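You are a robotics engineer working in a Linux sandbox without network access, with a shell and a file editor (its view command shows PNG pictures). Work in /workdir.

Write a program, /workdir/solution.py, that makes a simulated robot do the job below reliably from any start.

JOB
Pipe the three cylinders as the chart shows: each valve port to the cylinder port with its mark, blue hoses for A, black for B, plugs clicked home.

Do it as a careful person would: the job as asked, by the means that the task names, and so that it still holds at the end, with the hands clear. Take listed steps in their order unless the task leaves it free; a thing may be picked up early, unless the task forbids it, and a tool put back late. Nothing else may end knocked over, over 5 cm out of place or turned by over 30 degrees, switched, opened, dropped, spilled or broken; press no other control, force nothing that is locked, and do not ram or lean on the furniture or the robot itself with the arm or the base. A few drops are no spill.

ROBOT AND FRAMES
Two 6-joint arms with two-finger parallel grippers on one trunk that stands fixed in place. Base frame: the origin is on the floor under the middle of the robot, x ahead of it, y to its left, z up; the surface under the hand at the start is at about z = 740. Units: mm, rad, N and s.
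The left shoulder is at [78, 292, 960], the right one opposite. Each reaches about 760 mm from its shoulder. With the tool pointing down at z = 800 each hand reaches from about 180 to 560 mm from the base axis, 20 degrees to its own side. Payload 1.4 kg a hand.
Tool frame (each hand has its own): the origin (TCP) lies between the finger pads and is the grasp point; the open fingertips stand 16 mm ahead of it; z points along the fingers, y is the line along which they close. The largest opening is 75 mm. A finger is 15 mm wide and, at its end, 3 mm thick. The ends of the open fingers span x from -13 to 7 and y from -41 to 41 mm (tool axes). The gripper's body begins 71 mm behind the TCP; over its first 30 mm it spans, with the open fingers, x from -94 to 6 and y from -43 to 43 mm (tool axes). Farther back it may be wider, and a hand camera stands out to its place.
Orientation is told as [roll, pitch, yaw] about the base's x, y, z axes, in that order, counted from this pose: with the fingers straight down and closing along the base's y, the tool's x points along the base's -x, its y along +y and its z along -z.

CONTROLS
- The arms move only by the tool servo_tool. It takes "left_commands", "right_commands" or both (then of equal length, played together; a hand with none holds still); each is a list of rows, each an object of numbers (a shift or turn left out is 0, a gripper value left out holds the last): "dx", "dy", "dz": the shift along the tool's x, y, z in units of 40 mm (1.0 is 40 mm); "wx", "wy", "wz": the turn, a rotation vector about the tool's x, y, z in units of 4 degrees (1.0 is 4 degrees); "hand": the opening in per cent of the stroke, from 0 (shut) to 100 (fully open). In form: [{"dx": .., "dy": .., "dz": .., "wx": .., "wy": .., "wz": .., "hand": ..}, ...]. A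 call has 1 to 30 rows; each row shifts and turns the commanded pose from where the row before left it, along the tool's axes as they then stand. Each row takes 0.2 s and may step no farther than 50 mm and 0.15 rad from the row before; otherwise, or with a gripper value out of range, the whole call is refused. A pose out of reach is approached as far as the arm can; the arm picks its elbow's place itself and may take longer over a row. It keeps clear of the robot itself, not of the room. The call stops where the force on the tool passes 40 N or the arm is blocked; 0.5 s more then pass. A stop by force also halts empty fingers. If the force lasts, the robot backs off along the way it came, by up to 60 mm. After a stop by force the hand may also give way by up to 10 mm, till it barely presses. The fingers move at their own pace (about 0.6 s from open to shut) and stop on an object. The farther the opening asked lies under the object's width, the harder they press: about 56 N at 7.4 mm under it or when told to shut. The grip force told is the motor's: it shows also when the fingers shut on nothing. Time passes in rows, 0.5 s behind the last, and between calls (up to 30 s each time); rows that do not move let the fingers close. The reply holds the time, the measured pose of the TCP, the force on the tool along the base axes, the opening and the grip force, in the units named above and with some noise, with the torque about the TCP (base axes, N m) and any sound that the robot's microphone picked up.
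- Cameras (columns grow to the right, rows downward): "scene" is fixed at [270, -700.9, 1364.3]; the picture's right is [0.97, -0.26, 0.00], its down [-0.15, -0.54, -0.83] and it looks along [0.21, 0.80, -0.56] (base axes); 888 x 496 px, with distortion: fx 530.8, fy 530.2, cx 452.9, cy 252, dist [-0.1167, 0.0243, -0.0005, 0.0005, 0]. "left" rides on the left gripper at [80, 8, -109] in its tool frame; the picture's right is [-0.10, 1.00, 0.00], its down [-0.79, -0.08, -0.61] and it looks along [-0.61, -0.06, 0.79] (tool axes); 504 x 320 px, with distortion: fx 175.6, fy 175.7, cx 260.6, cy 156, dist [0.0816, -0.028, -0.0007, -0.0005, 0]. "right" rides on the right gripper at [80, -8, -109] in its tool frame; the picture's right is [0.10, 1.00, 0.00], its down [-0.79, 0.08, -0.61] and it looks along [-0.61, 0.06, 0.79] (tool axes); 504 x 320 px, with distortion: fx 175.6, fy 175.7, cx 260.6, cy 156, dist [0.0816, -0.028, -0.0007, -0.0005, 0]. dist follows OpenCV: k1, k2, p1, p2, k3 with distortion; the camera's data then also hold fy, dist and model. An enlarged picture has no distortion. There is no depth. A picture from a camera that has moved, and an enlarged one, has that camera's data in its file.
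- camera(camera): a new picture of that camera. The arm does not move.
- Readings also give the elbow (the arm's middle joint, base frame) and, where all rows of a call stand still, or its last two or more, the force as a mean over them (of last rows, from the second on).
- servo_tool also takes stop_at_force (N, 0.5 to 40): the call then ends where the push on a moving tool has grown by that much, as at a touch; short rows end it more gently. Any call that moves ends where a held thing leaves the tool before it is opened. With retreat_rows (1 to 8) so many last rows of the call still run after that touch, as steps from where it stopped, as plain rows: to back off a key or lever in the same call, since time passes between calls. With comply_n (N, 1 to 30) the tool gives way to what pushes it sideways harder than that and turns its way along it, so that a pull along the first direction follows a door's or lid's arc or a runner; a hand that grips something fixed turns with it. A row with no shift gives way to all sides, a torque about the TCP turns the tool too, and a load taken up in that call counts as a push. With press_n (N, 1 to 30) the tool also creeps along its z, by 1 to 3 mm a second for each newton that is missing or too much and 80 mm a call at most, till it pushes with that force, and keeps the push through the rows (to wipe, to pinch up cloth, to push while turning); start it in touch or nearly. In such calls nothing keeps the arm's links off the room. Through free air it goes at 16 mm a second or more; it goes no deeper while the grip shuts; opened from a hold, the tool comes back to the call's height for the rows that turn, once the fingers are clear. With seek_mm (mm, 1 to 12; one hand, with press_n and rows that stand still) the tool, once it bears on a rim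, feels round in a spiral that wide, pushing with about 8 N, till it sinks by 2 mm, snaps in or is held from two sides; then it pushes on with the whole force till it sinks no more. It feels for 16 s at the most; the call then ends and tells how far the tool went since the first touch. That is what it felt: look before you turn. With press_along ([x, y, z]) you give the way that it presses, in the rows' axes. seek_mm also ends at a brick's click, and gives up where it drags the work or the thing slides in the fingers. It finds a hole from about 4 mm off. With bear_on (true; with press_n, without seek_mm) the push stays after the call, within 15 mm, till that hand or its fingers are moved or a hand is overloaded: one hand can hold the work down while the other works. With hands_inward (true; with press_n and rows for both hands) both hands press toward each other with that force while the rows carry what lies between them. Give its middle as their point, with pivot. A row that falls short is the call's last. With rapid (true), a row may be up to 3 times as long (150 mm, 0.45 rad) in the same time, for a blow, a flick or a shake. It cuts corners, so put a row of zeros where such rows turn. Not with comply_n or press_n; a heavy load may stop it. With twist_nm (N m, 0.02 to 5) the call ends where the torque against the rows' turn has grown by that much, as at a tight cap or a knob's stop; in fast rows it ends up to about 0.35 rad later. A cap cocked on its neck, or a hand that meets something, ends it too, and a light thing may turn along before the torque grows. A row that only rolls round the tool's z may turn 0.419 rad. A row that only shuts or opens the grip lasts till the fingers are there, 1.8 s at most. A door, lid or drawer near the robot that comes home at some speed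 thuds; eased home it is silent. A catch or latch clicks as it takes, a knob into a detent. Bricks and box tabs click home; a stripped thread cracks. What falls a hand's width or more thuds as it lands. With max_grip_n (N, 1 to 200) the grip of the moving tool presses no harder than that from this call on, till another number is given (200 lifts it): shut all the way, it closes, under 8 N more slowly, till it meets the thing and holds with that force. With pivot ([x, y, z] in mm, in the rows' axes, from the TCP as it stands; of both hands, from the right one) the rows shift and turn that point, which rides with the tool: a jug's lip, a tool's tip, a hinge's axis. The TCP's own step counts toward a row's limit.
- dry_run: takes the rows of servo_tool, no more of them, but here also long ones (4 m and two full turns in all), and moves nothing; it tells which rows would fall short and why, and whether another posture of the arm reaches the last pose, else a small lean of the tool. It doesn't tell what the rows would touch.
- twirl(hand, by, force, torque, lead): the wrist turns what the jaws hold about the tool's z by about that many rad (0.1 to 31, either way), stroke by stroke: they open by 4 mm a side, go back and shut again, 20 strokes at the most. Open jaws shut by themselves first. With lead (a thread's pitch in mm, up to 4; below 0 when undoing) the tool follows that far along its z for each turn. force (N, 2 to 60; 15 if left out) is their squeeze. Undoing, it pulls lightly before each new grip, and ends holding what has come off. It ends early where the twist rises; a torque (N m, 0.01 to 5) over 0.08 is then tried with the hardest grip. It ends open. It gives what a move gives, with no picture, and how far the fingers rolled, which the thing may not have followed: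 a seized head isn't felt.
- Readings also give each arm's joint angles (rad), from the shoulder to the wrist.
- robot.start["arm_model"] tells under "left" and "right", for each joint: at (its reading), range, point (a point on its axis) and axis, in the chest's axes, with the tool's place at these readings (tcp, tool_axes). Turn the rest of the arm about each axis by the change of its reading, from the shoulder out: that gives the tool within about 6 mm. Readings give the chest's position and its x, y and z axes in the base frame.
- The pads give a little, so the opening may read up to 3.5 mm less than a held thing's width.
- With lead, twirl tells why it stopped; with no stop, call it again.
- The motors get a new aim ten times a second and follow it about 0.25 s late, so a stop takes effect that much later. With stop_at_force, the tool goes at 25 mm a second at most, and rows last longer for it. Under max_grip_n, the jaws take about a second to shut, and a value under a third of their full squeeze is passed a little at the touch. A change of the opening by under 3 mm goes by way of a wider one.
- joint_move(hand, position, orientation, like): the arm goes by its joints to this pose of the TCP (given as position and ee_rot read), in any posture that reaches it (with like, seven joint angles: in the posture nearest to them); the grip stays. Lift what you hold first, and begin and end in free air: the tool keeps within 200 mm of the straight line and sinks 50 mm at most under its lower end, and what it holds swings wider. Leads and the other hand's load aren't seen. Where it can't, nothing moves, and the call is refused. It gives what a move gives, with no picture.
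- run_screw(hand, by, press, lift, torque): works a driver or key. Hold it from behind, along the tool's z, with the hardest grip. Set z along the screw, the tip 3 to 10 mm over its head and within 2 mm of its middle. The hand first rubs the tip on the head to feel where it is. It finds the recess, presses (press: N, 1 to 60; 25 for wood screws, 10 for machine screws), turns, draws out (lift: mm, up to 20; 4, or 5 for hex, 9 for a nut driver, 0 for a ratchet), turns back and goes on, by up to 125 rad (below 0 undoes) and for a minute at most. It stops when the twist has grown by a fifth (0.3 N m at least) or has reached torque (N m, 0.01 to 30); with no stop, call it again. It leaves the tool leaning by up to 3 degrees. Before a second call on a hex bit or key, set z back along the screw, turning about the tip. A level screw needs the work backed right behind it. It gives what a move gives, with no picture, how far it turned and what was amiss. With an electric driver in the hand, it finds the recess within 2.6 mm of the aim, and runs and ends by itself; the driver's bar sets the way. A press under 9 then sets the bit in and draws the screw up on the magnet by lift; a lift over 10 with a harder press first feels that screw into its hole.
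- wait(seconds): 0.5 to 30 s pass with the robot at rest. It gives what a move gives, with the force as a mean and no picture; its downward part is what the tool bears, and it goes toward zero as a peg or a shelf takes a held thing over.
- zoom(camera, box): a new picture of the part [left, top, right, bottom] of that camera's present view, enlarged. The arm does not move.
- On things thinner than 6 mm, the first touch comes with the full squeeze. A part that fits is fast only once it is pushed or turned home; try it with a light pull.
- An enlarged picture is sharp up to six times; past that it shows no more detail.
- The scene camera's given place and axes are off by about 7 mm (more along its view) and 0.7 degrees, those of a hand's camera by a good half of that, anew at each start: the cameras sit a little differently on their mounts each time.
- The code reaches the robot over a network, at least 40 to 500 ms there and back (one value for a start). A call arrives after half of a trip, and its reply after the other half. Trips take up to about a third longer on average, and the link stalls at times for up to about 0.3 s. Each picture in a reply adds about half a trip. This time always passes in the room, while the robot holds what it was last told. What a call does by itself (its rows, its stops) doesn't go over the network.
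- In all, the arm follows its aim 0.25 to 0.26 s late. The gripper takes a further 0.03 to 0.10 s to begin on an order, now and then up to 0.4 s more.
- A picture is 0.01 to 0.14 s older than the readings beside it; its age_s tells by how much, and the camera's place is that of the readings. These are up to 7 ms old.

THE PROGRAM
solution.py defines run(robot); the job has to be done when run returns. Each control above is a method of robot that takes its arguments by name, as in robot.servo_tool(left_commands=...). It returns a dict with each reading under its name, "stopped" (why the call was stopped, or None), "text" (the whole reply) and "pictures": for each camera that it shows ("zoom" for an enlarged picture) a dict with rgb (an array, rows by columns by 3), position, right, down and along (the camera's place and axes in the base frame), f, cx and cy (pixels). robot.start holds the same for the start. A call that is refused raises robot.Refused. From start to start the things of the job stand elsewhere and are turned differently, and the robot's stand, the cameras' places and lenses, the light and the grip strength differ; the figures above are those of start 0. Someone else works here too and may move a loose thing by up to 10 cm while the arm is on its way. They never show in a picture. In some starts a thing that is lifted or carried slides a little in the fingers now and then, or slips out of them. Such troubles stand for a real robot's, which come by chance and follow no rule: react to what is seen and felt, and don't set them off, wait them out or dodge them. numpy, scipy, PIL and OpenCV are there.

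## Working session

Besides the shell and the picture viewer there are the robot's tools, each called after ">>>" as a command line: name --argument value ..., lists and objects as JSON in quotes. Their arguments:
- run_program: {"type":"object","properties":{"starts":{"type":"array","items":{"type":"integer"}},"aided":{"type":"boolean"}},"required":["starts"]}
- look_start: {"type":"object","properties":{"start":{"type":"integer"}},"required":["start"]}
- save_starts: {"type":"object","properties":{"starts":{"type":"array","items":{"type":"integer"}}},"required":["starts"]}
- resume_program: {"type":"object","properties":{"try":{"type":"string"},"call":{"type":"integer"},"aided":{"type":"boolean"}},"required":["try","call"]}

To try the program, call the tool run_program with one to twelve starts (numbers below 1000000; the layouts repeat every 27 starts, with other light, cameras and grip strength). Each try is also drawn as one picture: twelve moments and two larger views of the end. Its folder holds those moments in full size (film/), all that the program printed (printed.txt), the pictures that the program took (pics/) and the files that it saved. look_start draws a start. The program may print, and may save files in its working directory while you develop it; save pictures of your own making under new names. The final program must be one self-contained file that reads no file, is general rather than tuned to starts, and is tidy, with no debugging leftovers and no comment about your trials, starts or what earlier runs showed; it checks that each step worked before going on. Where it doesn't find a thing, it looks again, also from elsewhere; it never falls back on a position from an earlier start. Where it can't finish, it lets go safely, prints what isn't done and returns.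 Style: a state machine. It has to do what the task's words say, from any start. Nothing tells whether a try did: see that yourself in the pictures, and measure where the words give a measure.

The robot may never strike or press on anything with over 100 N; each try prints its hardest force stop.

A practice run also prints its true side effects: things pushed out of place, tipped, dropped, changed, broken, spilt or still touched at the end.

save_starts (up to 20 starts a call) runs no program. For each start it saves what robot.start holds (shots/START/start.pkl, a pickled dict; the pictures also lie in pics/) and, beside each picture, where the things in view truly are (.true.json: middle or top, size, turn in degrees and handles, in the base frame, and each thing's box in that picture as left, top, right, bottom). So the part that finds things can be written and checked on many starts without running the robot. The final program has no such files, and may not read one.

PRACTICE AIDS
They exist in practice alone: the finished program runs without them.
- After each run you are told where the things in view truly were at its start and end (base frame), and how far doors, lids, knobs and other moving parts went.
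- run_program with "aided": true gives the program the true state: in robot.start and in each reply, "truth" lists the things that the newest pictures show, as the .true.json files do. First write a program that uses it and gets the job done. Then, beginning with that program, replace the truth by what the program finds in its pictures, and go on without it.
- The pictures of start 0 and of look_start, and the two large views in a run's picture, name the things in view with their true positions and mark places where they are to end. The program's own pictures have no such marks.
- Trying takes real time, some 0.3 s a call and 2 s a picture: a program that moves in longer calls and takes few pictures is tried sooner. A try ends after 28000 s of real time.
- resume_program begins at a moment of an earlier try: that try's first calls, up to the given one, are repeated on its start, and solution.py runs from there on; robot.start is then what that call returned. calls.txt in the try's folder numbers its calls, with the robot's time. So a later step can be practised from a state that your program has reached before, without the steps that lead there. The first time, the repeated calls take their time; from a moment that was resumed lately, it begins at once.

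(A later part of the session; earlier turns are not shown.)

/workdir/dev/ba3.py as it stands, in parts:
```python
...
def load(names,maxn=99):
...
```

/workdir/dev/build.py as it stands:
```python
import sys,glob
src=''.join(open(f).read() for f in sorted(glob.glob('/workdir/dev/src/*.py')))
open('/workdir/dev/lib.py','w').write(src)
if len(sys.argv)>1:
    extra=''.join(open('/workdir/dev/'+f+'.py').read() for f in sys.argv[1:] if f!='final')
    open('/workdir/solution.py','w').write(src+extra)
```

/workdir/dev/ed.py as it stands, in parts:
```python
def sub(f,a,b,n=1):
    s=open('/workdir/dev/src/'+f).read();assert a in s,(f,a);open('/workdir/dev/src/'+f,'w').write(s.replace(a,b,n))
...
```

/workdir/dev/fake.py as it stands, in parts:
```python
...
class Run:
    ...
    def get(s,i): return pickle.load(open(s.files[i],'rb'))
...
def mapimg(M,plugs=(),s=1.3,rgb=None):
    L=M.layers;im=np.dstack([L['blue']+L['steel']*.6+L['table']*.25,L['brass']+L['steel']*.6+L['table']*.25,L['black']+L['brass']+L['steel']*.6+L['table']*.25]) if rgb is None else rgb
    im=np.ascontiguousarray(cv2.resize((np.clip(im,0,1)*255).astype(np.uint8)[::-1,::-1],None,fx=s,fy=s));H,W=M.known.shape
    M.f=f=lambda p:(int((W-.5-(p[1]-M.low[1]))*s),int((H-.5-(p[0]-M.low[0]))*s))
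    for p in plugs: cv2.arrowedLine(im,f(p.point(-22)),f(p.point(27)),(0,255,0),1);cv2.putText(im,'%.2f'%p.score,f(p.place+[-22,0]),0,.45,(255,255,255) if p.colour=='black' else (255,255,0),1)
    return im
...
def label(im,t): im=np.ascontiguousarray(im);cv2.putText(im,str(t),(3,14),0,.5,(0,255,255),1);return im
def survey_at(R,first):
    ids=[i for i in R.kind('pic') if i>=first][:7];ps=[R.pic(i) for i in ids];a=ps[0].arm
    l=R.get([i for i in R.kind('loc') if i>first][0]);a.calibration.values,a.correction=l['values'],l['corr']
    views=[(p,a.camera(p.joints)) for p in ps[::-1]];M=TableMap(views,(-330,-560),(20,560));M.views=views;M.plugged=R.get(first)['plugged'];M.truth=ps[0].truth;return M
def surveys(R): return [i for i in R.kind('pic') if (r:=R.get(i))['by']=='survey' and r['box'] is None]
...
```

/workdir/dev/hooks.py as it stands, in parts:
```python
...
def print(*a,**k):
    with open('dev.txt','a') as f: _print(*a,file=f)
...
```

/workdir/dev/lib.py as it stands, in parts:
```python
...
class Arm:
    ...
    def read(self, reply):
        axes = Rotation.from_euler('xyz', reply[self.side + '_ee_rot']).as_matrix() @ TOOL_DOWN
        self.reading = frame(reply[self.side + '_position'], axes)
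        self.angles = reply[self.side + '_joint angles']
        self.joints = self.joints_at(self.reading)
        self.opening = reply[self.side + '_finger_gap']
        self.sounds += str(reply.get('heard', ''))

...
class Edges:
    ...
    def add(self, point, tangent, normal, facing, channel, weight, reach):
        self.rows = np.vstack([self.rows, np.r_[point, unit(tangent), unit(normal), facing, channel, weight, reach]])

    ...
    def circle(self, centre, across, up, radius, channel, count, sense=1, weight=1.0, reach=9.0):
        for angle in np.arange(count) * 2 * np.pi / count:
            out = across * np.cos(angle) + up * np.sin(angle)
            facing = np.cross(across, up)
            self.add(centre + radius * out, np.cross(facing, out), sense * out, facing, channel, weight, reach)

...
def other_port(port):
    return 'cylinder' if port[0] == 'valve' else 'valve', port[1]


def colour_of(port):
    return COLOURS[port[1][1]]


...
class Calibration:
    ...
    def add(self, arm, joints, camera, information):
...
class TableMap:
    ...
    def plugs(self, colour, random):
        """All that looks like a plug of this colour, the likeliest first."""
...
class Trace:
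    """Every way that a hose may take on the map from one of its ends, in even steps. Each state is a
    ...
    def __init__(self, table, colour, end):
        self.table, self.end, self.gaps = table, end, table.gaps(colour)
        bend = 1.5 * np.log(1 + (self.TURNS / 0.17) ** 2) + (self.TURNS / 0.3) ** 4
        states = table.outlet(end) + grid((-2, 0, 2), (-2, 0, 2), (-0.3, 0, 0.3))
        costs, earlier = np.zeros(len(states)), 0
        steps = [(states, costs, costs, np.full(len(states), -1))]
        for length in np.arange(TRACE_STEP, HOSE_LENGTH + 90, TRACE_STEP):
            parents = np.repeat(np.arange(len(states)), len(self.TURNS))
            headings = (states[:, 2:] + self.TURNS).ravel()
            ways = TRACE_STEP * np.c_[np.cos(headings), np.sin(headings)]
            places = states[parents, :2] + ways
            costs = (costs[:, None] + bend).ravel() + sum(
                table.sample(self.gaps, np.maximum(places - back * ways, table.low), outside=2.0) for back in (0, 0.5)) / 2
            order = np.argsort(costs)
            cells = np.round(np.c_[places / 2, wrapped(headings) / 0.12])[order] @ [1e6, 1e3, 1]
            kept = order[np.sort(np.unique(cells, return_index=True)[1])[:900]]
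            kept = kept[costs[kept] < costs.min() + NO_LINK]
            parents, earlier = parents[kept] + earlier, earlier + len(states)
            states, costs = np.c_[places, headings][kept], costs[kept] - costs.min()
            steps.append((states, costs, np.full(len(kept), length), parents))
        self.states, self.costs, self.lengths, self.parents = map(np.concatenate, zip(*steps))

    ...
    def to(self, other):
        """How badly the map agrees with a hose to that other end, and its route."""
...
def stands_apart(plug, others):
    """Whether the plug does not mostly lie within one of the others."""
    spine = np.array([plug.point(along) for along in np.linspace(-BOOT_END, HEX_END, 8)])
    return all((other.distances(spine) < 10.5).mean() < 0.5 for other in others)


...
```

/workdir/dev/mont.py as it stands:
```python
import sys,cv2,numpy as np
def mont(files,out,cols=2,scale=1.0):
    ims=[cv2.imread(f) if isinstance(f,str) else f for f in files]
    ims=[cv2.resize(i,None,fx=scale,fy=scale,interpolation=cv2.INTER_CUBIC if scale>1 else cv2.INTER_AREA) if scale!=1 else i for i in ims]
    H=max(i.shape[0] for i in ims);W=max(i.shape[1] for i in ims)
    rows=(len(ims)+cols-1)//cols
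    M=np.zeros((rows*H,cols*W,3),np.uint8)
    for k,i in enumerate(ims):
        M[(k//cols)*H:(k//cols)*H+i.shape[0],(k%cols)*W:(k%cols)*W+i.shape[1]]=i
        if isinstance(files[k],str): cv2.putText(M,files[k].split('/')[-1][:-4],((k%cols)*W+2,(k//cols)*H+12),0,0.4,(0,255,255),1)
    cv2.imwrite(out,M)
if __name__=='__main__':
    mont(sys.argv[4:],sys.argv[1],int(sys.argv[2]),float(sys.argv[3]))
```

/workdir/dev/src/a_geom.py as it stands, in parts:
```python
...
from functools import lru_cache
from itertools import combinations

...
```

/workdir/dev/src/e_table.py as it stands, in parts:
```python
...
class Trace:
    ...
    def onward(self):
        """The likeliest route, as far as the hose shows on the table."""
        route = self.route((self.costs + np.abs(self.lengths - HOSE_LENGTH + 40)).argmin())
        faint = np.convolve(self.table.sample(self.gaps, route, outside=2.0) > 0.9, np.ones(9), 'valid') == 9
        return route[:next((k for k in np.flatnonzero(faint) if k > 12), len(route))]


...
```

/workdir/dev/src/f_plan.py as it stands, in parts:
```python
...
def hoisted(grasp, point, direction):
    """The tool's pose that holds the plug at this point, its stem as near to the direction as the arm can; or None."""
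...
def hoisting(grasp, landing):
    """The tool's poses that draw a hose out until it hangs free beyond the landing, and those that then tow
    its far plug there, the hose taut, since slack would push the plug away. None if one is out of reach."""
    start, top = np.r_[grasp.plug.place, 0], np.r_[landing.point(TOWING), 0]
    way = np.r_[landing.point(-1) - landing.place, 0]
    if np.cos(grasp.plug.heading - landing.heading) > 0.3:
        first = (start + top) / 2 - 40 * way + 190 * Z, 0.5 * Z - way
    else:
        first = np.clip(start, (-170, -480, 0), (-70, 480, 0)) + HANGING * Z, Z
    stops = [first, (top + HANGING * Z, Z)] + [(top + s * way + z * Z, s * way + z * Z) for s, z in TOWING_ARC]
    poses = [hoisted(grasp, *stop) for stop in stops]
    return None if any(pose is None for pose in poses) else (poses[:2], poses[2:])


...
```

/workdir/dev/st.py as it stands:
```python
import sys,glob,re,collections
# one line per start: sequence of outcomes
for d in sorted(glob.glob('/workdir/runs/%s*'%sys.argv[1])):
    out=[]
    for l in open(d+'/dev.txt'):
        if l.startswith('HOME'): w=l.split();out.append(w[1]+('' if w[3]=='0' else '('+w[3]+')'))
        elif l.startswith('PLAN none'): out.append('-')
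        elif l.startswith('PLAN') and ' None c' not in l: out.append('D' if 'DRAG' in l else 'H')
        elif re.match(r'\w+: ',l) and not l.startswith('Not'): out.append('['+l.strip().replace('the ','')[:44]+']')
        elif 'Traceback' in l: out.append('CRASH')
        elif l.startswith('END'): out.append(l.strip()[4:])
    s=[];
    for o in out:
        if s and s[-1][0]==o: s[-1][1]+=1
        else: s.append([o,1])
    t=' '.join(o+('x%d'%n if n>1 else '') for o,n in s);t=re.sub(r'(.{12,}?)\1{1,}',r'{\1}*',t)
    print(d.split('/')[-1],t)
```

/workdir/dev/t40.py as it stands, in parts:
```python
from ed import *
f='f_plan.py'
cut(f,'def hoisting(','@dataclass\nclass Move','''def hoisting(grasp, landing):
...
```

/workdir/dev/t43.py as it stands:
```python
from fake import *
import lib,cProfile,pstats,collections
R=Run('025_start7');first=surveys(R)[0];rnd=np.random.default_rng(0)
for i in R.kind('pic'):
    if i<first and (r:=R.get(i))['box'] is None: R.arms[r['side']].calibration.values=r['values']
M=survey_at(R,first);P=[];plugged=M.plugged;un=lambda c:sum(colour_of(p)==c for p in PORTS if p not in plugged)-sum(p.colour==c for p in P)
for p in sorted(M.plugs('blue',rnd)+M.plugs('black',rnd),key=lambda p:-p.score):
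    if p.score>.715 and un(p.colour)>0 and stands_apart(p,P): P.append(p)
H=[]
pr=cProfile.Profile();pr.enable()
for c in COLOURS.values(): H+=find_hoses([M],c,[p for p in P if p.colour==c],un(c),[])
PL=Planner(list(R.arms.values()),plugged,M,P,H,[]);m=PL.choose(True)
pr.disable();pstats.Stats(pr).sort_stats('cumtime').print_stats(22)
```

```bash
cd /workdir/dev; cat > t44.py <<'E'
from fake import *
rnd=np.random.default_rng(0);out=[]
for n in sys.argv[2:]:
    R=Run(n);seen=set()
    for s in surveys(R):
        pl=R.get(s)['plugged'];beg=[p for p in pl if other_port(p) not in pl]
        if not beg or (len(pl) in seen): continue
        seen.add(len(pl));M=survey_at(R,s);M.views=None
        for k in M.layers: M.layers[k]=M.layers[k].astype(np.float16)
        for port in beg:
            c=colour_of(port);P=[];L=M.layers;M.layers={k:v.astype(np.float32) for k,v in L.items()}
            for p in M.plugs(c,rnd):
                if p.score>.7 and stands_apart(p,P): P.append(p)
            M.layers=L;out.append((n,s,port,M,P))
pickle.dump(out,open('/tmp/links%s.pkl'%sys.argv[1],'wb'))
E
python3 t44.py 0 023_start0 023_start2 023_start5 023_start9 024_start9 & python3 t44.py 1 025_start3 025_start7 025_start8 025_start10 025_start11; wait
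cat > t45.py <<'E'
import re,sys
src=open('/workdir/dev/lib.py').read().replace('(self.TURNS / 0.3) ** 4','(self.TURNS / %s) ** 4'%sys.argv[1])
import types;lib=types.ModuleType('lib');sys.modules['lib']=lib;exec(src,lib.__dict__)
from fake import *
last=None
for f in '01':
  for n,s,port,M,P in pickle.load(open('/tmp/links%s.pkl'%f,'rb')):
    M.layers={k:v.astype(np.float32) for k,v in M.layers.items()};c=colour_of(port)
    T=Trace(M,c,port);cs=sorted((T.to(p)[0]+Trace(M,c,p).to(port)[0])/2 for p in P)
    if n!=last: print('\n'+n,end=' ');last=n
    print('%s%s:%s'%(port[0][0],port[1],'/'.join('%.0f'%v for v in cs[:2])),end=' ')
E
python3 t45.py 9 > /tmp/a1 & python3 t45.py 0.4 > /tmp/a2; wait; paste -d'\n' /tmp/a1 /tmp/a2
```

```text
023_start0 c3B:40/80 v3A:6/12 c1B:40/80 v1A:2/40 v2B:1 v2B: v2A:1 v2B: 
023_start0 c3B:40/80 v3A:6/13 c1B:40/80 v1A:2/40 v2B:1 v2B: v2A:2 v2B: 
023_start2 c1B:3/40 c3A:3/4 v3B:2/40 v1A:1/31 v2A:40 v2B:1 v2A:40 v2A:40 
023_start2 c1B:3/40 c3A:3/4 v3B:40/40 v1A:1/31 v2A:40 v2B:1 v2A:40 v2A:40 
023_start5 c1B:40/40 c1A:1/40 v3B:9/40 c3A:1/4 v2A:1 v2B:1 v2A:1 
023_start5 c1B:40/40 c1A:1/40 v3B:9/40 c3A:1/4 v2A:1 v2B:1 v2A:1 
023_start9 v1B:5/15 c1A:4/40 v3B:40/40 
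023_start9 v1B:5/17 c1A:4/40 v3B:40/40 
024_start9 v3B:1/40 v3A:1/30 
024_start9 v3B:1/40 v3A:1/33 
025_start3 v3A:1/40 v1B:22/23 
025_start3 v3A:1/40 v1B:24/40 
025_start7 v1B:20/40 v3A:2/20 c3B:3/80 c1A:3/40 v2B:6 v2A:1 v2B:1 v2A: 
025_start7 v1B:1/40 v3A:3/20 c3B:3/80 c1A:2/40 v2B:7 v2A:1 v2B:1 v2A: 
025_start8 v1B:20/40 v3A:1/40 v3B:1/40 v1A:1/40 v2B:2 v2A:1 v2B:2 v2B:2 
025_start8 v1B:28/40 v3A:1/40 v3B:1/40 v1A:1/40 v2B:2 v2A:1 v2B:2 v2B:2 
025_start10 v3B:2/5 v3A:3/8 v1B:1/40 v1A:40/40 v2B:21 
025_start10 v3B:2/3 v3A:3/9 v1B:1/40 v1A:40/40 v2B:15 
025_start11 v1B:20/31 v3A:1/40 v3B:1/40 v1A:40/40 
025_start11 v1B:14/31 v3A:1/40 v3B:1/40 v1A:40/40 
```

```bash
cd /workdir/dev; sed -i 's/(self.TURNS \/ 0.3) \*\* 4/(self.TURNS \/ 0.4) ** 4/' src/e_table.py; python3 build.py; cat > t46.py <<'E'
from fake import *
ims=[]
want=[a.split(':') for a in sys.argv[1:]]
for f in '01':
  for n,s,port,M,P in pickle.load(open('/tmp/links%s.pkl'%f,'rb')):
    if [n,port[0][0]+port[1]] not in want: continue
    want.remove([n,port[0][0]+port[1]])
    M.layers={k:v.astype(np.float32) for k,v in M.layers.items()};c=colour_of(port)
    T=Trace(M,c,port);res=[(T.to(p),Trace(M,c,p).to(port)) for p in P];print(n,s,[(round(a[0]),round(b[0])) for a,b in res])
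    a,b=min(res,key=lambda r:r[0][0]+r[1][0]);im=mapimg(M,P,1.0,np.dstack([np.exp(-T.gaps/1.5)]*3))
    for r,col in((T.onward(),(0,0,255)),(a[1],(0,255,255)),(b[1],(255,255,0))):
        for q in r[::2]: cv2.circle(im,M.f(q),1,col,-1)
    ims.append(label(im[:305,60:-60],n))
mont(ims,'/workdir/v/a.png',1)
E
python3 t46.py 025_start10:v2B 025_start11:v1B 023_start2:v3B 025_start7:v2B
```

```text
023_start2 226 [(40, 40), (40, 40), (40, 40)]
025_start7 346 [(13, 1)]
025_start10 484 [(1, 29)]
025_start11 64 [(40, 40), (1, 28), (22, 40), (40, 40), (40, 40)]
```

View /workdir/v/a.png

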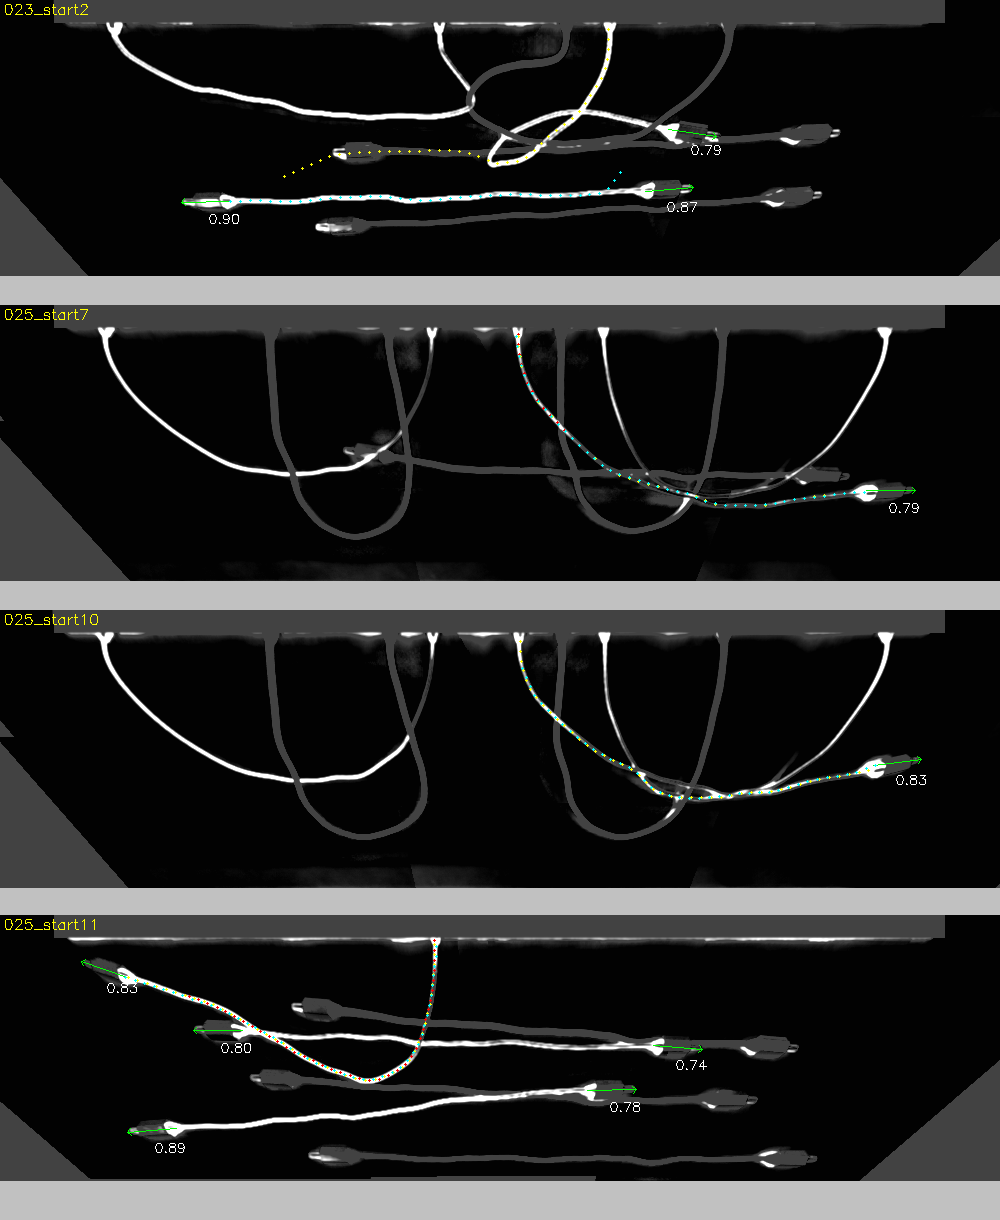

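```bash
cd /workdir/dev; python3 - <<'E'
from ed import *
sub('f_plan.py',"""    poses = [hoisted(grasp, *stop) for stop in stops]
    return None if any(pose is None for pose in poses) else (poses[:2], poses[2:])""","""    poses = list(takewhile(lambda pose: pose is not None, (hoisted(grasp, *stop) for stop in stops)))
    return (poses[:2], poses[2:]) if len(poses) == len(stops) else None""")
sub('a_geom.py',"from itertools import combinations","from itertools import combinations, takewhile")
E
python3 build.py; python3 t43.py | cut -c1-130 | grep -v '^$' | head -6; cat lim.py scene.py; python3 build.py hooks lim scene
```

```text
         2858976 function calls (2858541 primitive calls) in 15.288 seconds
   Ordered by: cumulative time
   List reduced from 275 to 22 due to restriction <22>
   ncalls  tottime  percall  cumtime  percall filename:lineno(function)
        1    0.001    0.001    9.619    9.619 /workdir/dev/lib.py:1388(choose)
      844    0.017    0.000    7.579    0.009 /workdir/dev/lib.py:220(solve)
MAX_TROUBLES=5;MAX_MOVES=9

_go=Piping.go
def go(s,*p,**k):
    _go(s,*p,**k)
    if _sys._getframe(1).f_code.co_name=='hoist' and len(p)>1: s.robot.camera(camera='scene');print('   hoist',_CALLS[0],(s.arm.pose()@s.held)[:3,3],(s.arm.pose()-p[-1])[:3,3])
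Piping.go=go
```

>>> run_program --starts '[3,7,8,10,11,12]'

```text
start 3: the program ran to its end; ended at 1591 s after 891 calls; force stops 0; side effects: none; picture: runs/026_start3/film.png
truly, at the start (base frame, mm): blue air hose middle [242.0, -48.0, 743.0]; blue hose plug middle [244.0, 181.0, 748.0], turned 0.0 degrees; blue hose plug middle [240.0, -276.0, 748.0], turned 180.0 degrees; black air hose middle [299.0, -5.0, 744.0]; black hose plug middle [332.0, 208.0, 748.0], turned -28.0 degrees; black hose plug middle [378.0, -207.0, 749.0], turned -140.0 degrees; blue air hose middle [320.0, -92.0, 743.0]; blue hose plug middle [335.0, 132.0, 748.0], turned 11.0 degrees; blue hose plug middle [295.0, -316.0, 748.0], turned -174.0 degrees; black air hose middle [396.0, 62.0, 743.0]; black hose plug middle [430.0, 288.0, 748.0], turned -9.0 degrees; black hose plug middle [361.0, -164.0, 748.0], turned 172.0 degrees; blue air hose middle [426.0, -160.0, 743.0]; blue hose plug middle [443.0, 67.0, 748.0], turned -6.0 degrees; blue hose plug middle [412.0, -389.0, 748.0], turned 176.0 degrees; black air hose middle [425.0, -22.0, 743.0]
truly, at the end (base frame, mm): blue air hose middle [329.0, -177.0, 764.0]; blue hose plug middle [446.0, -250.0, 790.0], turned -89.0 degrees; blue hose plug middle [446.0, -107.0, 790.0], turned -90.0 degrees; black air hose middle [265.0, -195.0, 728.0]; black hose plug middle [445.0, -145.0, 790.0], turned -89.0 degrees; blue air hose middle [336.0, -122.0, 743.0]; blue hose plug middle [352.0, 101.0, 748.0], turned 16.0 degrees; blue hose plug middle [289.0, -344.0, 748.0], turned 174.0 degrees; black air hose middle [352.0, 150.0, 764.0]; black hose plug middle [445.0, 7.0, 790.0], turned -90.0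 degrees; black hose plug middle [445.0, 295.0, 790.0], turned -89.0 degrees; blue air hose middle [426.0, -160.0, 743.0]; blue hose plug middle [443.0, 68.0, 748.0], turned -5.0 degrees; blue hose plug middle [412.0, -389.0, 748.0], turned 176.0 degrees; black air hose middle [311.0, 209.0, 743.0]; black hose plug middle [428.0, 31.0, 748.0], turned -175.0 degrees
5 plugged

start 7: the program ran to its end; ended at 2034 s after 1096 calls; force stops 3, the hardest at 40 N; side effects: none; picture: runs/026_start7/film.png
truly, at the start (base frame, mm): blue air hose middle [273.0, -135.0, 743.0]; blue hose plug middle [309.0, 90.0, 748.0], turned -14.0 degrees; blue hose plug middle [267.0, -363.0, 748.0], turned -180.0 degrees; black air hose middle [258.0, -47.0, 743.0]; black hose plug middle [264.0, 182.0, 748.0], turned -4.0 degrees; black hose plug middle [252.0, -275.0, 748.0], turned 178.0 degrees; blue air hose middle [322.0, -147.0, 743.0]; blue hose plug middle [338.0, 81.0, 748.0], turned -8.0 degrees; blue hose plug middle [316.0, -375.0, 748.0], turned 178.0 degrees; black air hose middle [369.0, -11.0, 743.0]; black hose plug middle [383.0, 217.0, 748.0], turned -4.0 degrees; black hose plug middle [355.0, -239.0, 748.0], turned 176.0 degrees; blue air hose middle [376.0, -128.0, 743.0]; blue hose plug middle [370.0, 100.0, 749.0], turned 2.0 degrees; blue hose plug middle [376.0, -357.0, 748.0], turned 179.0 degrees; black air hose middle [430.0, -57.0, 743.0]
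truly, at the end (base frame, mm): blue air hose middle [330.0, -190.0, 768.0]; blue hose plug middle [446.0, -250.0, 790.0], turned -90.0 degrees; blue hose plug middle [446.0, -107.0, 790.0], turned -90.0 degrees; black air hose middle [340.0, -270.0, 774.0]; black hose plug middle [446.0, -395.0, 790.0], turned -90.0 degrees; black hose plug middle [446.0, -145.0, 790.0], turned -90.0 degrees; blue air hose middle [355.0, 157.0, 769.0]; blue hose plug middle [444.0, 45.0, 790.0], turned -90.0 degrees; blue hose plug middle [444.0, 151.0, 790.0], turned -91.0 degrees; black air hose middle [352.0, 166.0, 769.0]; black hose plug middle [443.0, 8.0, 790.0], turned -91.0 degrees; black hose plug middle [445.0, 295.0, 790.0], turned -90.0 degrees; blue air hose middle [336.0, 102.0, 755.0]; blue hose plug middle [446.0, -31.0, 790.0], turned -90.0 degrees; blue hose plug middle [349.0, 314.0, 748.0], turned 174.0 degrees; black air hose middle [291.0, -49.0, 745.0]
9 plugged

start 8: the program ran to its end; ended at 1166 s after 622 calls; force stops 1, the hardest at 40 N; side effects: none; picture: runs/026_start8/film.png
truly, at the start (base frame, mm): blue air hose middle [324.0, -147.0, 743.0]; blue hose plug middle [298.0, 77.0, 748.0], turned 14.0 degrees; blue hose plug middle [297.0, -372.0, 748.0], turned 167.0 degrees; black air hose middle [319.0, -65.0, 744.0]; black hose plug middle [344.0, 155.0, 748.0], turned 11.0 degrees; black hose plug middle [295.0, -287.0, 748.0], turned -170.0 degrees; blue air hose middle [377.0, -78.0, 743.0]; blue hose plug middle [391.0, 150.0, 748.0], turned -3.0 degrees; blue hose plug middle [363.0, -306.0, 748.0], turned 176.0 degrees; black air hose middle [404.0, -5.0, 743.0]; black hose plug middle [399.0,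 223.0, 748.0], turned 1.0 degrees; black hose plug middle [409.0, -234.0, 748.0], turned -179.0 degrees; blue air hose middle [446.0, -97.0, 743.0]; blue hose plug middle [444.0, 132.0, 748.0], turned 0.0 degrees; blue hose plug middle [447.0, -325.0, 748.0], turned -180.0 degrees; black air hose middle [486.0, -58.0, 743.0]
truly, at the end (base frame, mm): blue air hose middle [318.0, -161.0, 730.0]; blue hose plug middle [261.0, -170.0, 558.0], turned 52.0 degrees; blue hose plug middle [495.0, -107.0, 790.0], turned -89.0 degrees; black air hose middle [393.0, -268.0, 763.0]; black hose plug middle [495.0, -395.0, 790.0], turned -90.0 degrees; black hose plug middle [495.0, -145.0, 790.0], turned -90.0 degrees; blue air hose middle [378.0, -78.0, 743.0]; blue hose plug middle [391.0, 150.0, 748.0], turned -3.0 degrees; blue hose plug middle [368.0, -306.0, 748.0], turned -179.0 degrees; black air hose middle [404.0, -5.0, 743.0]; black hose plug middle [399.0, 223.0, 748.0], turned 1.0 degrees; black hose plug middle [409.0, -234.0, 748.0], turned -179.0 degrees; blue air hose middle [455.0, -178.0, 758.0]; blue hose plug middle [346.0, -164.0, 748.0], turned 54.0 degrees; blue hose plug middle [465.0, -342.0, 748.0], turned 165.0 degrees; black air hose middle [487.0, -58.0, 743.0]
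3 plugged

start 10: the program ran to its end; ended at 837 s after 475 calls; force stops 1, the hardest at 40 N; side effects: pp blue hose3 is still touched; picture: runs/026_start10/film.png
truly, at the start (base frame, mm): blue air hose middle [301.0, -185.0, 744.0]; blue hose plug middle [256.0, 29.0, 748.0], turned -7.0 degrees; blue hose plug middle [354.0, -400.0, 748.0], turned 177.0 degrees; black air hose middle [272.0, -64.0, 743.0]; black hose plug middle [285.0, 164.0, 748.0], turned -3.0 degrees; black hose plug middle [254.0, -291.0, 748.0], turned 176.0 degrees; blue air hose middle [317.0, -89.0, 744.0]; blue hose plug middle [341.0, 138.0, 748.0], turned -6.0 degrees; blue hose plug middle [295.0, -316.0, 748.0], turned 176.0 degrees; black air hose middle [373.0, 74.0, 743.0]; black hose plug middle [380.0, 302.0, 748.0], turned -2.0 degrees; black hose plug middle [366.0, -154.0, 748.0], turned 178.0 degrees; blue air hose middle [383.0, -68.0, 743.0]; blue hose plug middle [386.0, 160.0, 748.0], turned -2.0 degrees; blue hose plug middle [381.0, -297.0, 748.0], turned 180.0 degrees; black air hose middle [430.0, 48.0, 743.0]
truly, at the end (base frame, mm): blue air hose middle [296.0, -199.0, 744.0]; blue hose plug middle [254.0, 24.0, 748.0], turned 4.0 degrees; blue hose plug middle [362.0, -417.0, 748.0], turned -167.0 degrees; black air hose middle [330.0, -173.0, 745.0]; black hose plug middle [275.0, -20.0, 748.0], turned 41.0 degrees; black hose plug middle [229.0, -324.0, 748.0], turned 164.0 degrees; blue air hose middle [405.0, -119.0, 746.0]; blue hose plug middle [318.0, -32.0, 750.0], turned 105.0 degrees; blue hose plug middle [278.0, -254.0, 748.0], turned 113.0 degrees; black air hose middle [348.0, -177.0, 767.0]; black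 hose plug middle [341.0, -6.0, 748.0], turned 20.0 degrees; black hose plug middle [413.0, -193.0, 750.0], turned 98.0 degrees; blue air hose middle [294.0, 399.0, 857.0]; blue hose plug middle [217.0, 439.0, 897.0], turned 30.0 degrees; blue hose plug middle [366.0, 240.0, 748.0], turned 19.0 degrees; black air hose middle [268.0, -197.0, 739.0]
1 plugged

start 11: the program ran to its end; ended at 807 s after 514 calls; force stops 2, the hardest at 40 N; side effects: none; picture: runs/026_start11/film.png
truly, at the start (base frame, mm): blue air hose middle [296.0, -63.0, 743.0]; blue hose plug middle [297.0, 165.0, 748.0], turned 0.0 degrees; blue hose plug middle [295.0, -292.0, 748.0], turned 180.0 degrees; black air hose middle [344.0, 117.0, 744.0]; black hose plug middle [323.0, 345.0, 748.0], turned 5.0 degrees; black hose plug middle [364.0, -111.0, 748.0], turned -178.0 degrees; blue air hose middle [362.0, -4.0, 743.0]; blue hose plug middle [374.0, 224.0, 748.0], turned -2.0 degrees; blue hose plug middle [353.0, -232.0, 748.0], turned 179.0 degrees; black air hose middle [415.0, 51.0, 743.0]; black hose plug middle [422.0, 279.0, 748.0], turned -2.0 degrees; black hose plug middle [407.0, -177.0, 748.0], turned 178.0 degrees; blue air hose middle [425.0, -45.0, 743.0]; blue hose plug middle [444.0, 183.0, 748.0], turned -5.0 degrees; blue hose plug middle [406.0, -273.0, 748.0], turned 175.0 degrees; black air hose middle [476.0, 20.0, 743.0]
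truly, at the end (base frame, mm): blue air hose middle [383.0, -75.0, 746.0]; blue hose plug middle [402.0, 124.0, 748.0], turned 44.0 degrees; blue hose plug middle [293.0, -276.0, 748.0], turned 172.0 degrees; black air hose middle [366.0, 137.0, 748.0]; black hose plug middle [445.0, 152.0, 756.0], turned -50.0 degrees; black hose plug middle [373.0, 40.0, 748.0], turned 175.0 degrees; blue air hose middle [365.0, -4.0, 743.0]; blue hose plug middle [408.0, 218.0, 748.0], turned -22.0 degrees; blue hose plug middle [353.0, -232.0, 748.0], turned 179.0 degrees; black air hose middle [415.0, 51.0, 743.0]; black hose plug middle [422.0, 279.0, 748.0], turned 0.0 degrees; black hose plug middle [407.0, -177.0, 748.0], turned 178.0 degrees; blue air hose middle [428.0, -41.0, 743.0]; blue hose plug middle [441.0, 186.0, 748.0], turned 0.0 degrees; blue hose plug middle [407.0, -269.0, 748.0], turned 175.0 degrees; black air hose middle [314.0, 31.0, 724.0]
1 plugged

start 12: the program ran to its end; ended at 1469 s after 796 calls; force stops 1, the hardest at 40 N; side effects: none; picture: runs/026_start12/film.png
truly, at the start (base frame, mm): blue air hose middle [261.0, 48.0, 743.0]; blue hose plug middle [255.0, 276.0, 748.0], turned 1.0 degrees; blue hose plug middle [267.0, -181.0, 748.0], turned -179.0 degrees; black air hose middle [299.0, 48.0, 743.0]; black hose plug middle [292.0, 276.0, 748.0], turned 2.0 degrees; black hose plug middle [307.0, -181.0, 748.0], turned -178.0 degrees; blue air hose middle [340.0, -42.0, 743.0]; blue hose plug middle [330.0, 186.0, 748.0], turned 3.0 degrees; blue hose plug middle [350.0, -270.0, 748.0], turned -177.0 degrees; black air hose middle [365.0, 59.0, 743.0]; black hose plug middle [371.0, 288.0, 748.0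], turned -2.0 degrees; black hose plug middle [359.0, -169.0, 748.0], turned 178.0 degrees; blue air hose middle [398.0, -29.0, 743.0]; blue hose plug middle [402.0, 200.0, 748.0], turned -1.0 degrees; blue hose plug middle [394.0, -257.0, 748.0], turned 179.0 degrees; black air hose middle [418.0, 60.0, 743.0]
truly, at the end (base frame, mm): blue air hose middle [268.0, 95.0, 731.0]; blue hose plug middle [445.0, 95.0, 790.0], turned -90.0 degrees; blue hose plug middle [190.0, 78.0, 559.0], turned 100.0 degrees; black air hose middle [364.0, 182.0, 747.0]; black hose plug middle [398.0, 395.0, 748.0], turned -10.0 degrees; black hose plug middle [264.0, 62.0, 749.0], turned 65.0 degrees; blue air hose middle [307.0, 43.0, 744.0]; blue hose plug middle [350.0, 252.0, 748.0], turned 1.0 degrees; blue hose plug middle [323.0, -162.0, 748.0], turned -152.0 degrees; black air hose middle [370.0, 57.0, 743.0]; black hose plug middle [394.0, 283.0, 748.0], turned -15.0 degrees; black hose plug middle [359.0, -171.0, 748.0], turned 179.0 degrees; blue air hose middle [368.0, 178.0, 753.0]; blue hose plug middle [445.0, 345.0, 790.0], turned -90.0 degrees; blue hose plug middle [376.0, -47.0, 748.0], turned -170.0 degrees; black air hose middle [259.0, 43.0, 716.0]
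3 plugged
```

```bash
cd /workdir/dev; python3 st.py 026 | cut -c1-700; for n in 3 8 10 11 12; do echo == $n; grep -E '^PLAN [0-9]|hoist|^HOME|^   !' ../runs/026_start$n/dev.txt | cut -c1-170 | head -14; done; cat sc.py
```

```text
026_start10 v3B - D [drag: left arm was held back on its way] - D{ - D - D [drag: there is no room to take hose]}* - Dx2 - D [drag: right arm was held back on its way] calls 475 real 1522
026_start11 v1B - D - D [drag: there is no room to take hose] - D - D - D - D - D [drag: left arm was held back on its way] - D - D calls 514 real 1662
026_start12 v1B - D - D - D [drag: right arm was held back on its way] - c1B v1A - D - D - D{ - D [drag: there is no room to take hose]}* - D - D - D - D calls 796 real 2185
026_start3 v3A c3A [enter: plug slipped from fingers] v1B c1B v3B - D [drag: right arm was held back on its way] - D - D{ - D [drag: there is no room to take hose]}* - D - D [drag: right arm was held back on its way] - D - D calls 891 real 2196
026_start7 v3A c3A [pick: fingers shut to 26 mm, not on plug alo] [pick: there is no room to take plug] v3B c3B [pick: left arm was held back on its way] v1A c1A v1B c1B [back_out: plug does not go into valve 2A] v2A D [drag: fingers shut to 22 mm, not on one hose] - Dx6 H D calls 1096 real 2672
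026_start8 v3B c3B v3A - D - D [drag: there is no room to take hose] D - D - D - D - D [drag: there is no room to take hose] - D - D calls 622 real 1732
== 3
PLAN 11s right blu(-228,-227,-91|0.90) sw 12 ln 0 gc 1.3 -> v3A None c 3 land blu(-105,-422,-90|0.00) pic 54
   hoist 74 [-105.5 -533.1  512.6] [-0.5 -1.1 -7.5]
   hoist 77 [-103.3  -11.6  175.5] [1.5 0.3 5.1]
   ! 96 servo_tool stopped in row 10 (right hand): the arm was blocked; the commanded pose is  []
HOME v3A tries 0 n 1
PLAN 0s right blu(-38,-411,-62|0.75) sw 0 ln 0 gc 0.0 -> c3A None c 0  pic 99
   ! 146 servo_tool stopped in row 10 (right hand): the arm was blocked; the commanded pose is  []
HOME c3A tries 0 n 2
PLAN 13s left bla(-27,255,85|0.73) sw 0 ln -12 gc 3.8 -> v1B None c 11 land bla(-105,422,90|0.00) pic 138
   hoist 190 [-101.4  529.7  509.7] [ 3.2 -2.4 -9.6]
   hoist 193 [-106.3   12.3  169.3] [-1.3  0.  -0.3]
   ! 235 servo_tool stopped in row 3 (left hand): the held thing left the tool; the commanded p []
PLAN 6s left bla(-38,340,80|0.83) sw 0 ln -12 gc 3.8 -> v1B None c 10 land bla(-105,422,90|0.00) pic 183
   hoist 274 [-100.4  533.8  510.2] [ 4.2  1.6 -9.1]
== 8
PLAN 10s right bla(-221,-237,-83|0.83) sw 0 ln 0 gc 2.8 -> v3B None c 7 land bla(-105,-460,-90|0.00) pic 48
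   hoist 71 [-103.2 -572.8  509.9] [ 1.6 -2.6 -9.8]
   hoist 74 [-106.   -51.1  170.2] [-1.  -1.1  0.2]
   ! 90 servo_tool stopped in row 10 (right hand): the arm was blocked; the commanded pose is  []
HOME v3B tries 0 n 1
PLAN 0s right bla(-111,-459,-92|0.79) sw 0 ln 0 gc 0.0 -> c3B None c 0  pic 81
   ! 138 servo_tool stopped in row 10 (right hand): the arm was blocked; the commanded pose is  []
HOME c3B tries 0 n 2
PLAN 14s right blu(-220,-323,-104|0.88) sw 0 ln 0 gc 0.0 -> v3A None c 7 land blu(-105,-422,-90|0.00) pic 110
   hoist 173 [-102.6 -534.6  509.7] [  2.3  -2.5 -10. ]
   hoist 176 [-106.4  -14.6  167.6] [-1.3 -2.6 -2.3]
   ! 191 servo_tool stopped in row 10 (right hand): the arm was blocked; the commanded pose is  []
HOME v3A tries 0 n 3
PLAN 4s right blu(-199,-71,-174|0.00) sw 192 ln 0 gc 1.3 -> DRAG blu(-90,-31,-174|0.00) c 29  pic 172
== 10
PLAN 17s right bla(-50,-127,-90|0.77) sw 12 ln 0 gc 1.3 -> v3B None c 4 land bla(-105,-460,-90|0.00) pic 50
   hoist 73 [-102.7 -572.9  507.4] [  1.7  -2.3 -11.4]
   hoist 76 [-105.8  -50.3  170. ] [-0.9  0.1  0.9]
   ! 94 servo_tool stopped in row 10 (right hand): the arm was blocked; the commanded pose is  []
HOME v3B tries 0 n 1
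PLAN 3s left bla(-245,-114,-178|0.00) sw 24 ln 0 gc 5.3 -> DRAG bla(-190,46,-178|0.00) c 39  pic 110
   ! 135 servo_tool None ["left hand out of reach, approached as far as the arm can: row 6 (row 6: the arm would meet the robot's body; short by 5.0 mm and 0.0 rad)"]
PLAN 2s right bla(-155,-112,179|0.00) sw 204 ln 0 gc 36.5 -> DRAG bla(-90,8,179|0.00) c 72  pic 158
   ! 177 servo_tool stopped in row 2 (right hand): the force on the tool passed its limit at 40 []
PLAN 10s left bla(-98,88,93|0.00) sw 180 ln 0 gc 26.1 -> DRAG bla(-90,-112,93|0.00) c 30  pic 194
PLAN 3s right bla(-143,-66,-174|0.00) sw 180 ln 0 gc 32.2 -> DRAG bla(-90,-186,-174|0.00) c 66  pic 236
PLAN 2s left bla(-96,119,93|0.00) sw 180 ln 0 gc 26.0 -> DRAG bla(-190,-41,93|0.00) c 30  pic 276
PLAN 3s right bla(-173,-68,-177|0.00) sw 204 ln 12 gc 6.3 -> DRAG bla(-90,-148,-177|0.00) c 36  pic 336
PLAN 2s right bla(-159,-65,-177|0.00) sw 204 ln 0 gc 5.5 -> DRAG bla(-90,-185,-177|0.00) c 37  pic 396
== 11
PLAN 17s left bla(-54,247,92|0.82) sw 0 ln 0 gc 0.0 -> v1B None c 4 land bla(-105,422,90|0.00) pic 46
   hoist 65 [-100.2  532.3  510.8] [ 4.4  0.2 -8.7]
   hoist 68 [-107.6   14.2  167.7] [-2.6  2.1 -2. ]
   ! 84 servo_tool stopped in row 10 (left hand): the arm was blocked; the commanded pose is n []
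HOME v1B tries 0 n 1
PLAN 2s left bla(-191,244,102|0.00) sw 180 ln 0 gc 26.0 -> DRAG bla(-90,204,102|0.00) c 30  pic 104
   ! 124 servo_tool stopped in row 5 (left hand): the force on the tool passed its limit at 40  []
PLAN 2s left bla(-199,67,165|0.00) sw 180 ln 0 gc 0.0 -> DRAG bla(-90,27,165|0.00) c 28  pic 164
PLAN 2s left bla(-181,67,175|0.00) sw 180 ln 0 gc 26.0 -> DRAG bla(-90,-53,175|0.00) c 55  pic 224
PLAN 1s left bla(-196,-11,-168|0.00) sw 180 ln 0 gc 0.1 -> DRAG bla(-90,229,-168|0.00) c 26  pic 284
PLAN 2s left bla(-185,115,136|0.00) sw 180 ln 0 gc 26.0 -> DRAG bla(-90,75,136|0.00) c 54  pic 344
PLAN 3s left bla(-166,276,132|0.00) sw 180 ln 0 gc 26.0 -> DRAG bla(-190,76,132|0.00) c 30  pic 390
PLAN 1s left bla(-218,105,178|0.00) sw 156 ln -0 gc 9.0 -> DRAG bla(-90,-95,178|0.00) c 38  pic 434
   ! 412 servo_tool None ["left hand out of reach, approached as far as the arm can: row 4 (row 4: the arm would meet the robot's body; short by 5.0 mm and 0.0 rad)"]
== 12
PLAN 10s left bla(-40,287,88|0.84) sw -12 ln -0 gc 1.9 -> v1B None c 6 land bla(-105,422,90|0.00) pic 44
   hoist 67 [-101.4  534.2  508.1] [  3.3   2.  -11.4]
   hoist 70 [-105.4   13.4  169.1] [-0.4  1.3 -0.7]
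   ! 86 servo_tool stopped in row 10 (left hand): the arm was blocked; the commanded pose is n []
HOME v1B tries 0 n 1
PLAN 2s right bla(-165,-127,-86|0.00) sw 180 ln 0 gc 26.0 -> DRAG bla(-190,-7,-86|0.00) c 37  pic 102
PLAN 2s left bla(-188,165,80|0.00) sw 180 ln 0 gc 26.0 -> DRAG bla(-90,85,80|0.00) c 32  pic 148
PLAN 1s right bla(-170,71,179|0.00) sw 156 ln -0 gc 3.6 -> DRAG bla(-90,-49,179|0.00) c 35  pic 202
   ! 225 servo_tool None ["right hand out of reach, approached as far as the arm can: row 4 (row 4: the arm would meet the robot's body; short by 18.0 mm and 0.0 rad)"]
PLAN 0s left bla(-70,201,89|0.77) sw -12 ln -0 gc 28.0 -> c1B None c 28  pic 250
   ! 288 servo_tool stopped in row 10 (left hand): the arm was blocked; the commanded pose is n []
HOME c1B tries 0 n 2
PLAN 5s left blu(-212,276,91|0.96) sw 0 ln 0 gc 0.0 -> v1A None c 5 land blu(-125,425,90|0.00) pic 291
   hoist 328 [-121.6  537.7  508.5] [  3.3   2.5 -11.2]
import sys,glob,cv2
from mont import mont
# sc.py run[:first:count] scene pictures
ims=[]
for a in sys.argv[1:]:
    p=a.split(':');fs=sorted(glob.glob('/workdir/runs/%s/pics/*_scene.png'%p[0]))[1:]
    if len(p)>1: fs=fs[int(p[1]):int(p[1])+int(p[2])]
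    for f in fs:
        im=cv2.imread(f)[:,120:600].copy();cv2.putText(im,f.split('/')[-1],(3,14),0,.5,(0,255,255),1);ims.append(im)
mont(ims,'/workdir/v/a.png',3)
```

```bash
cd /workdir/dev; python3 sc.py 026_start10 026_start11 026_start12:0:4 
```

```text
(no output)
```

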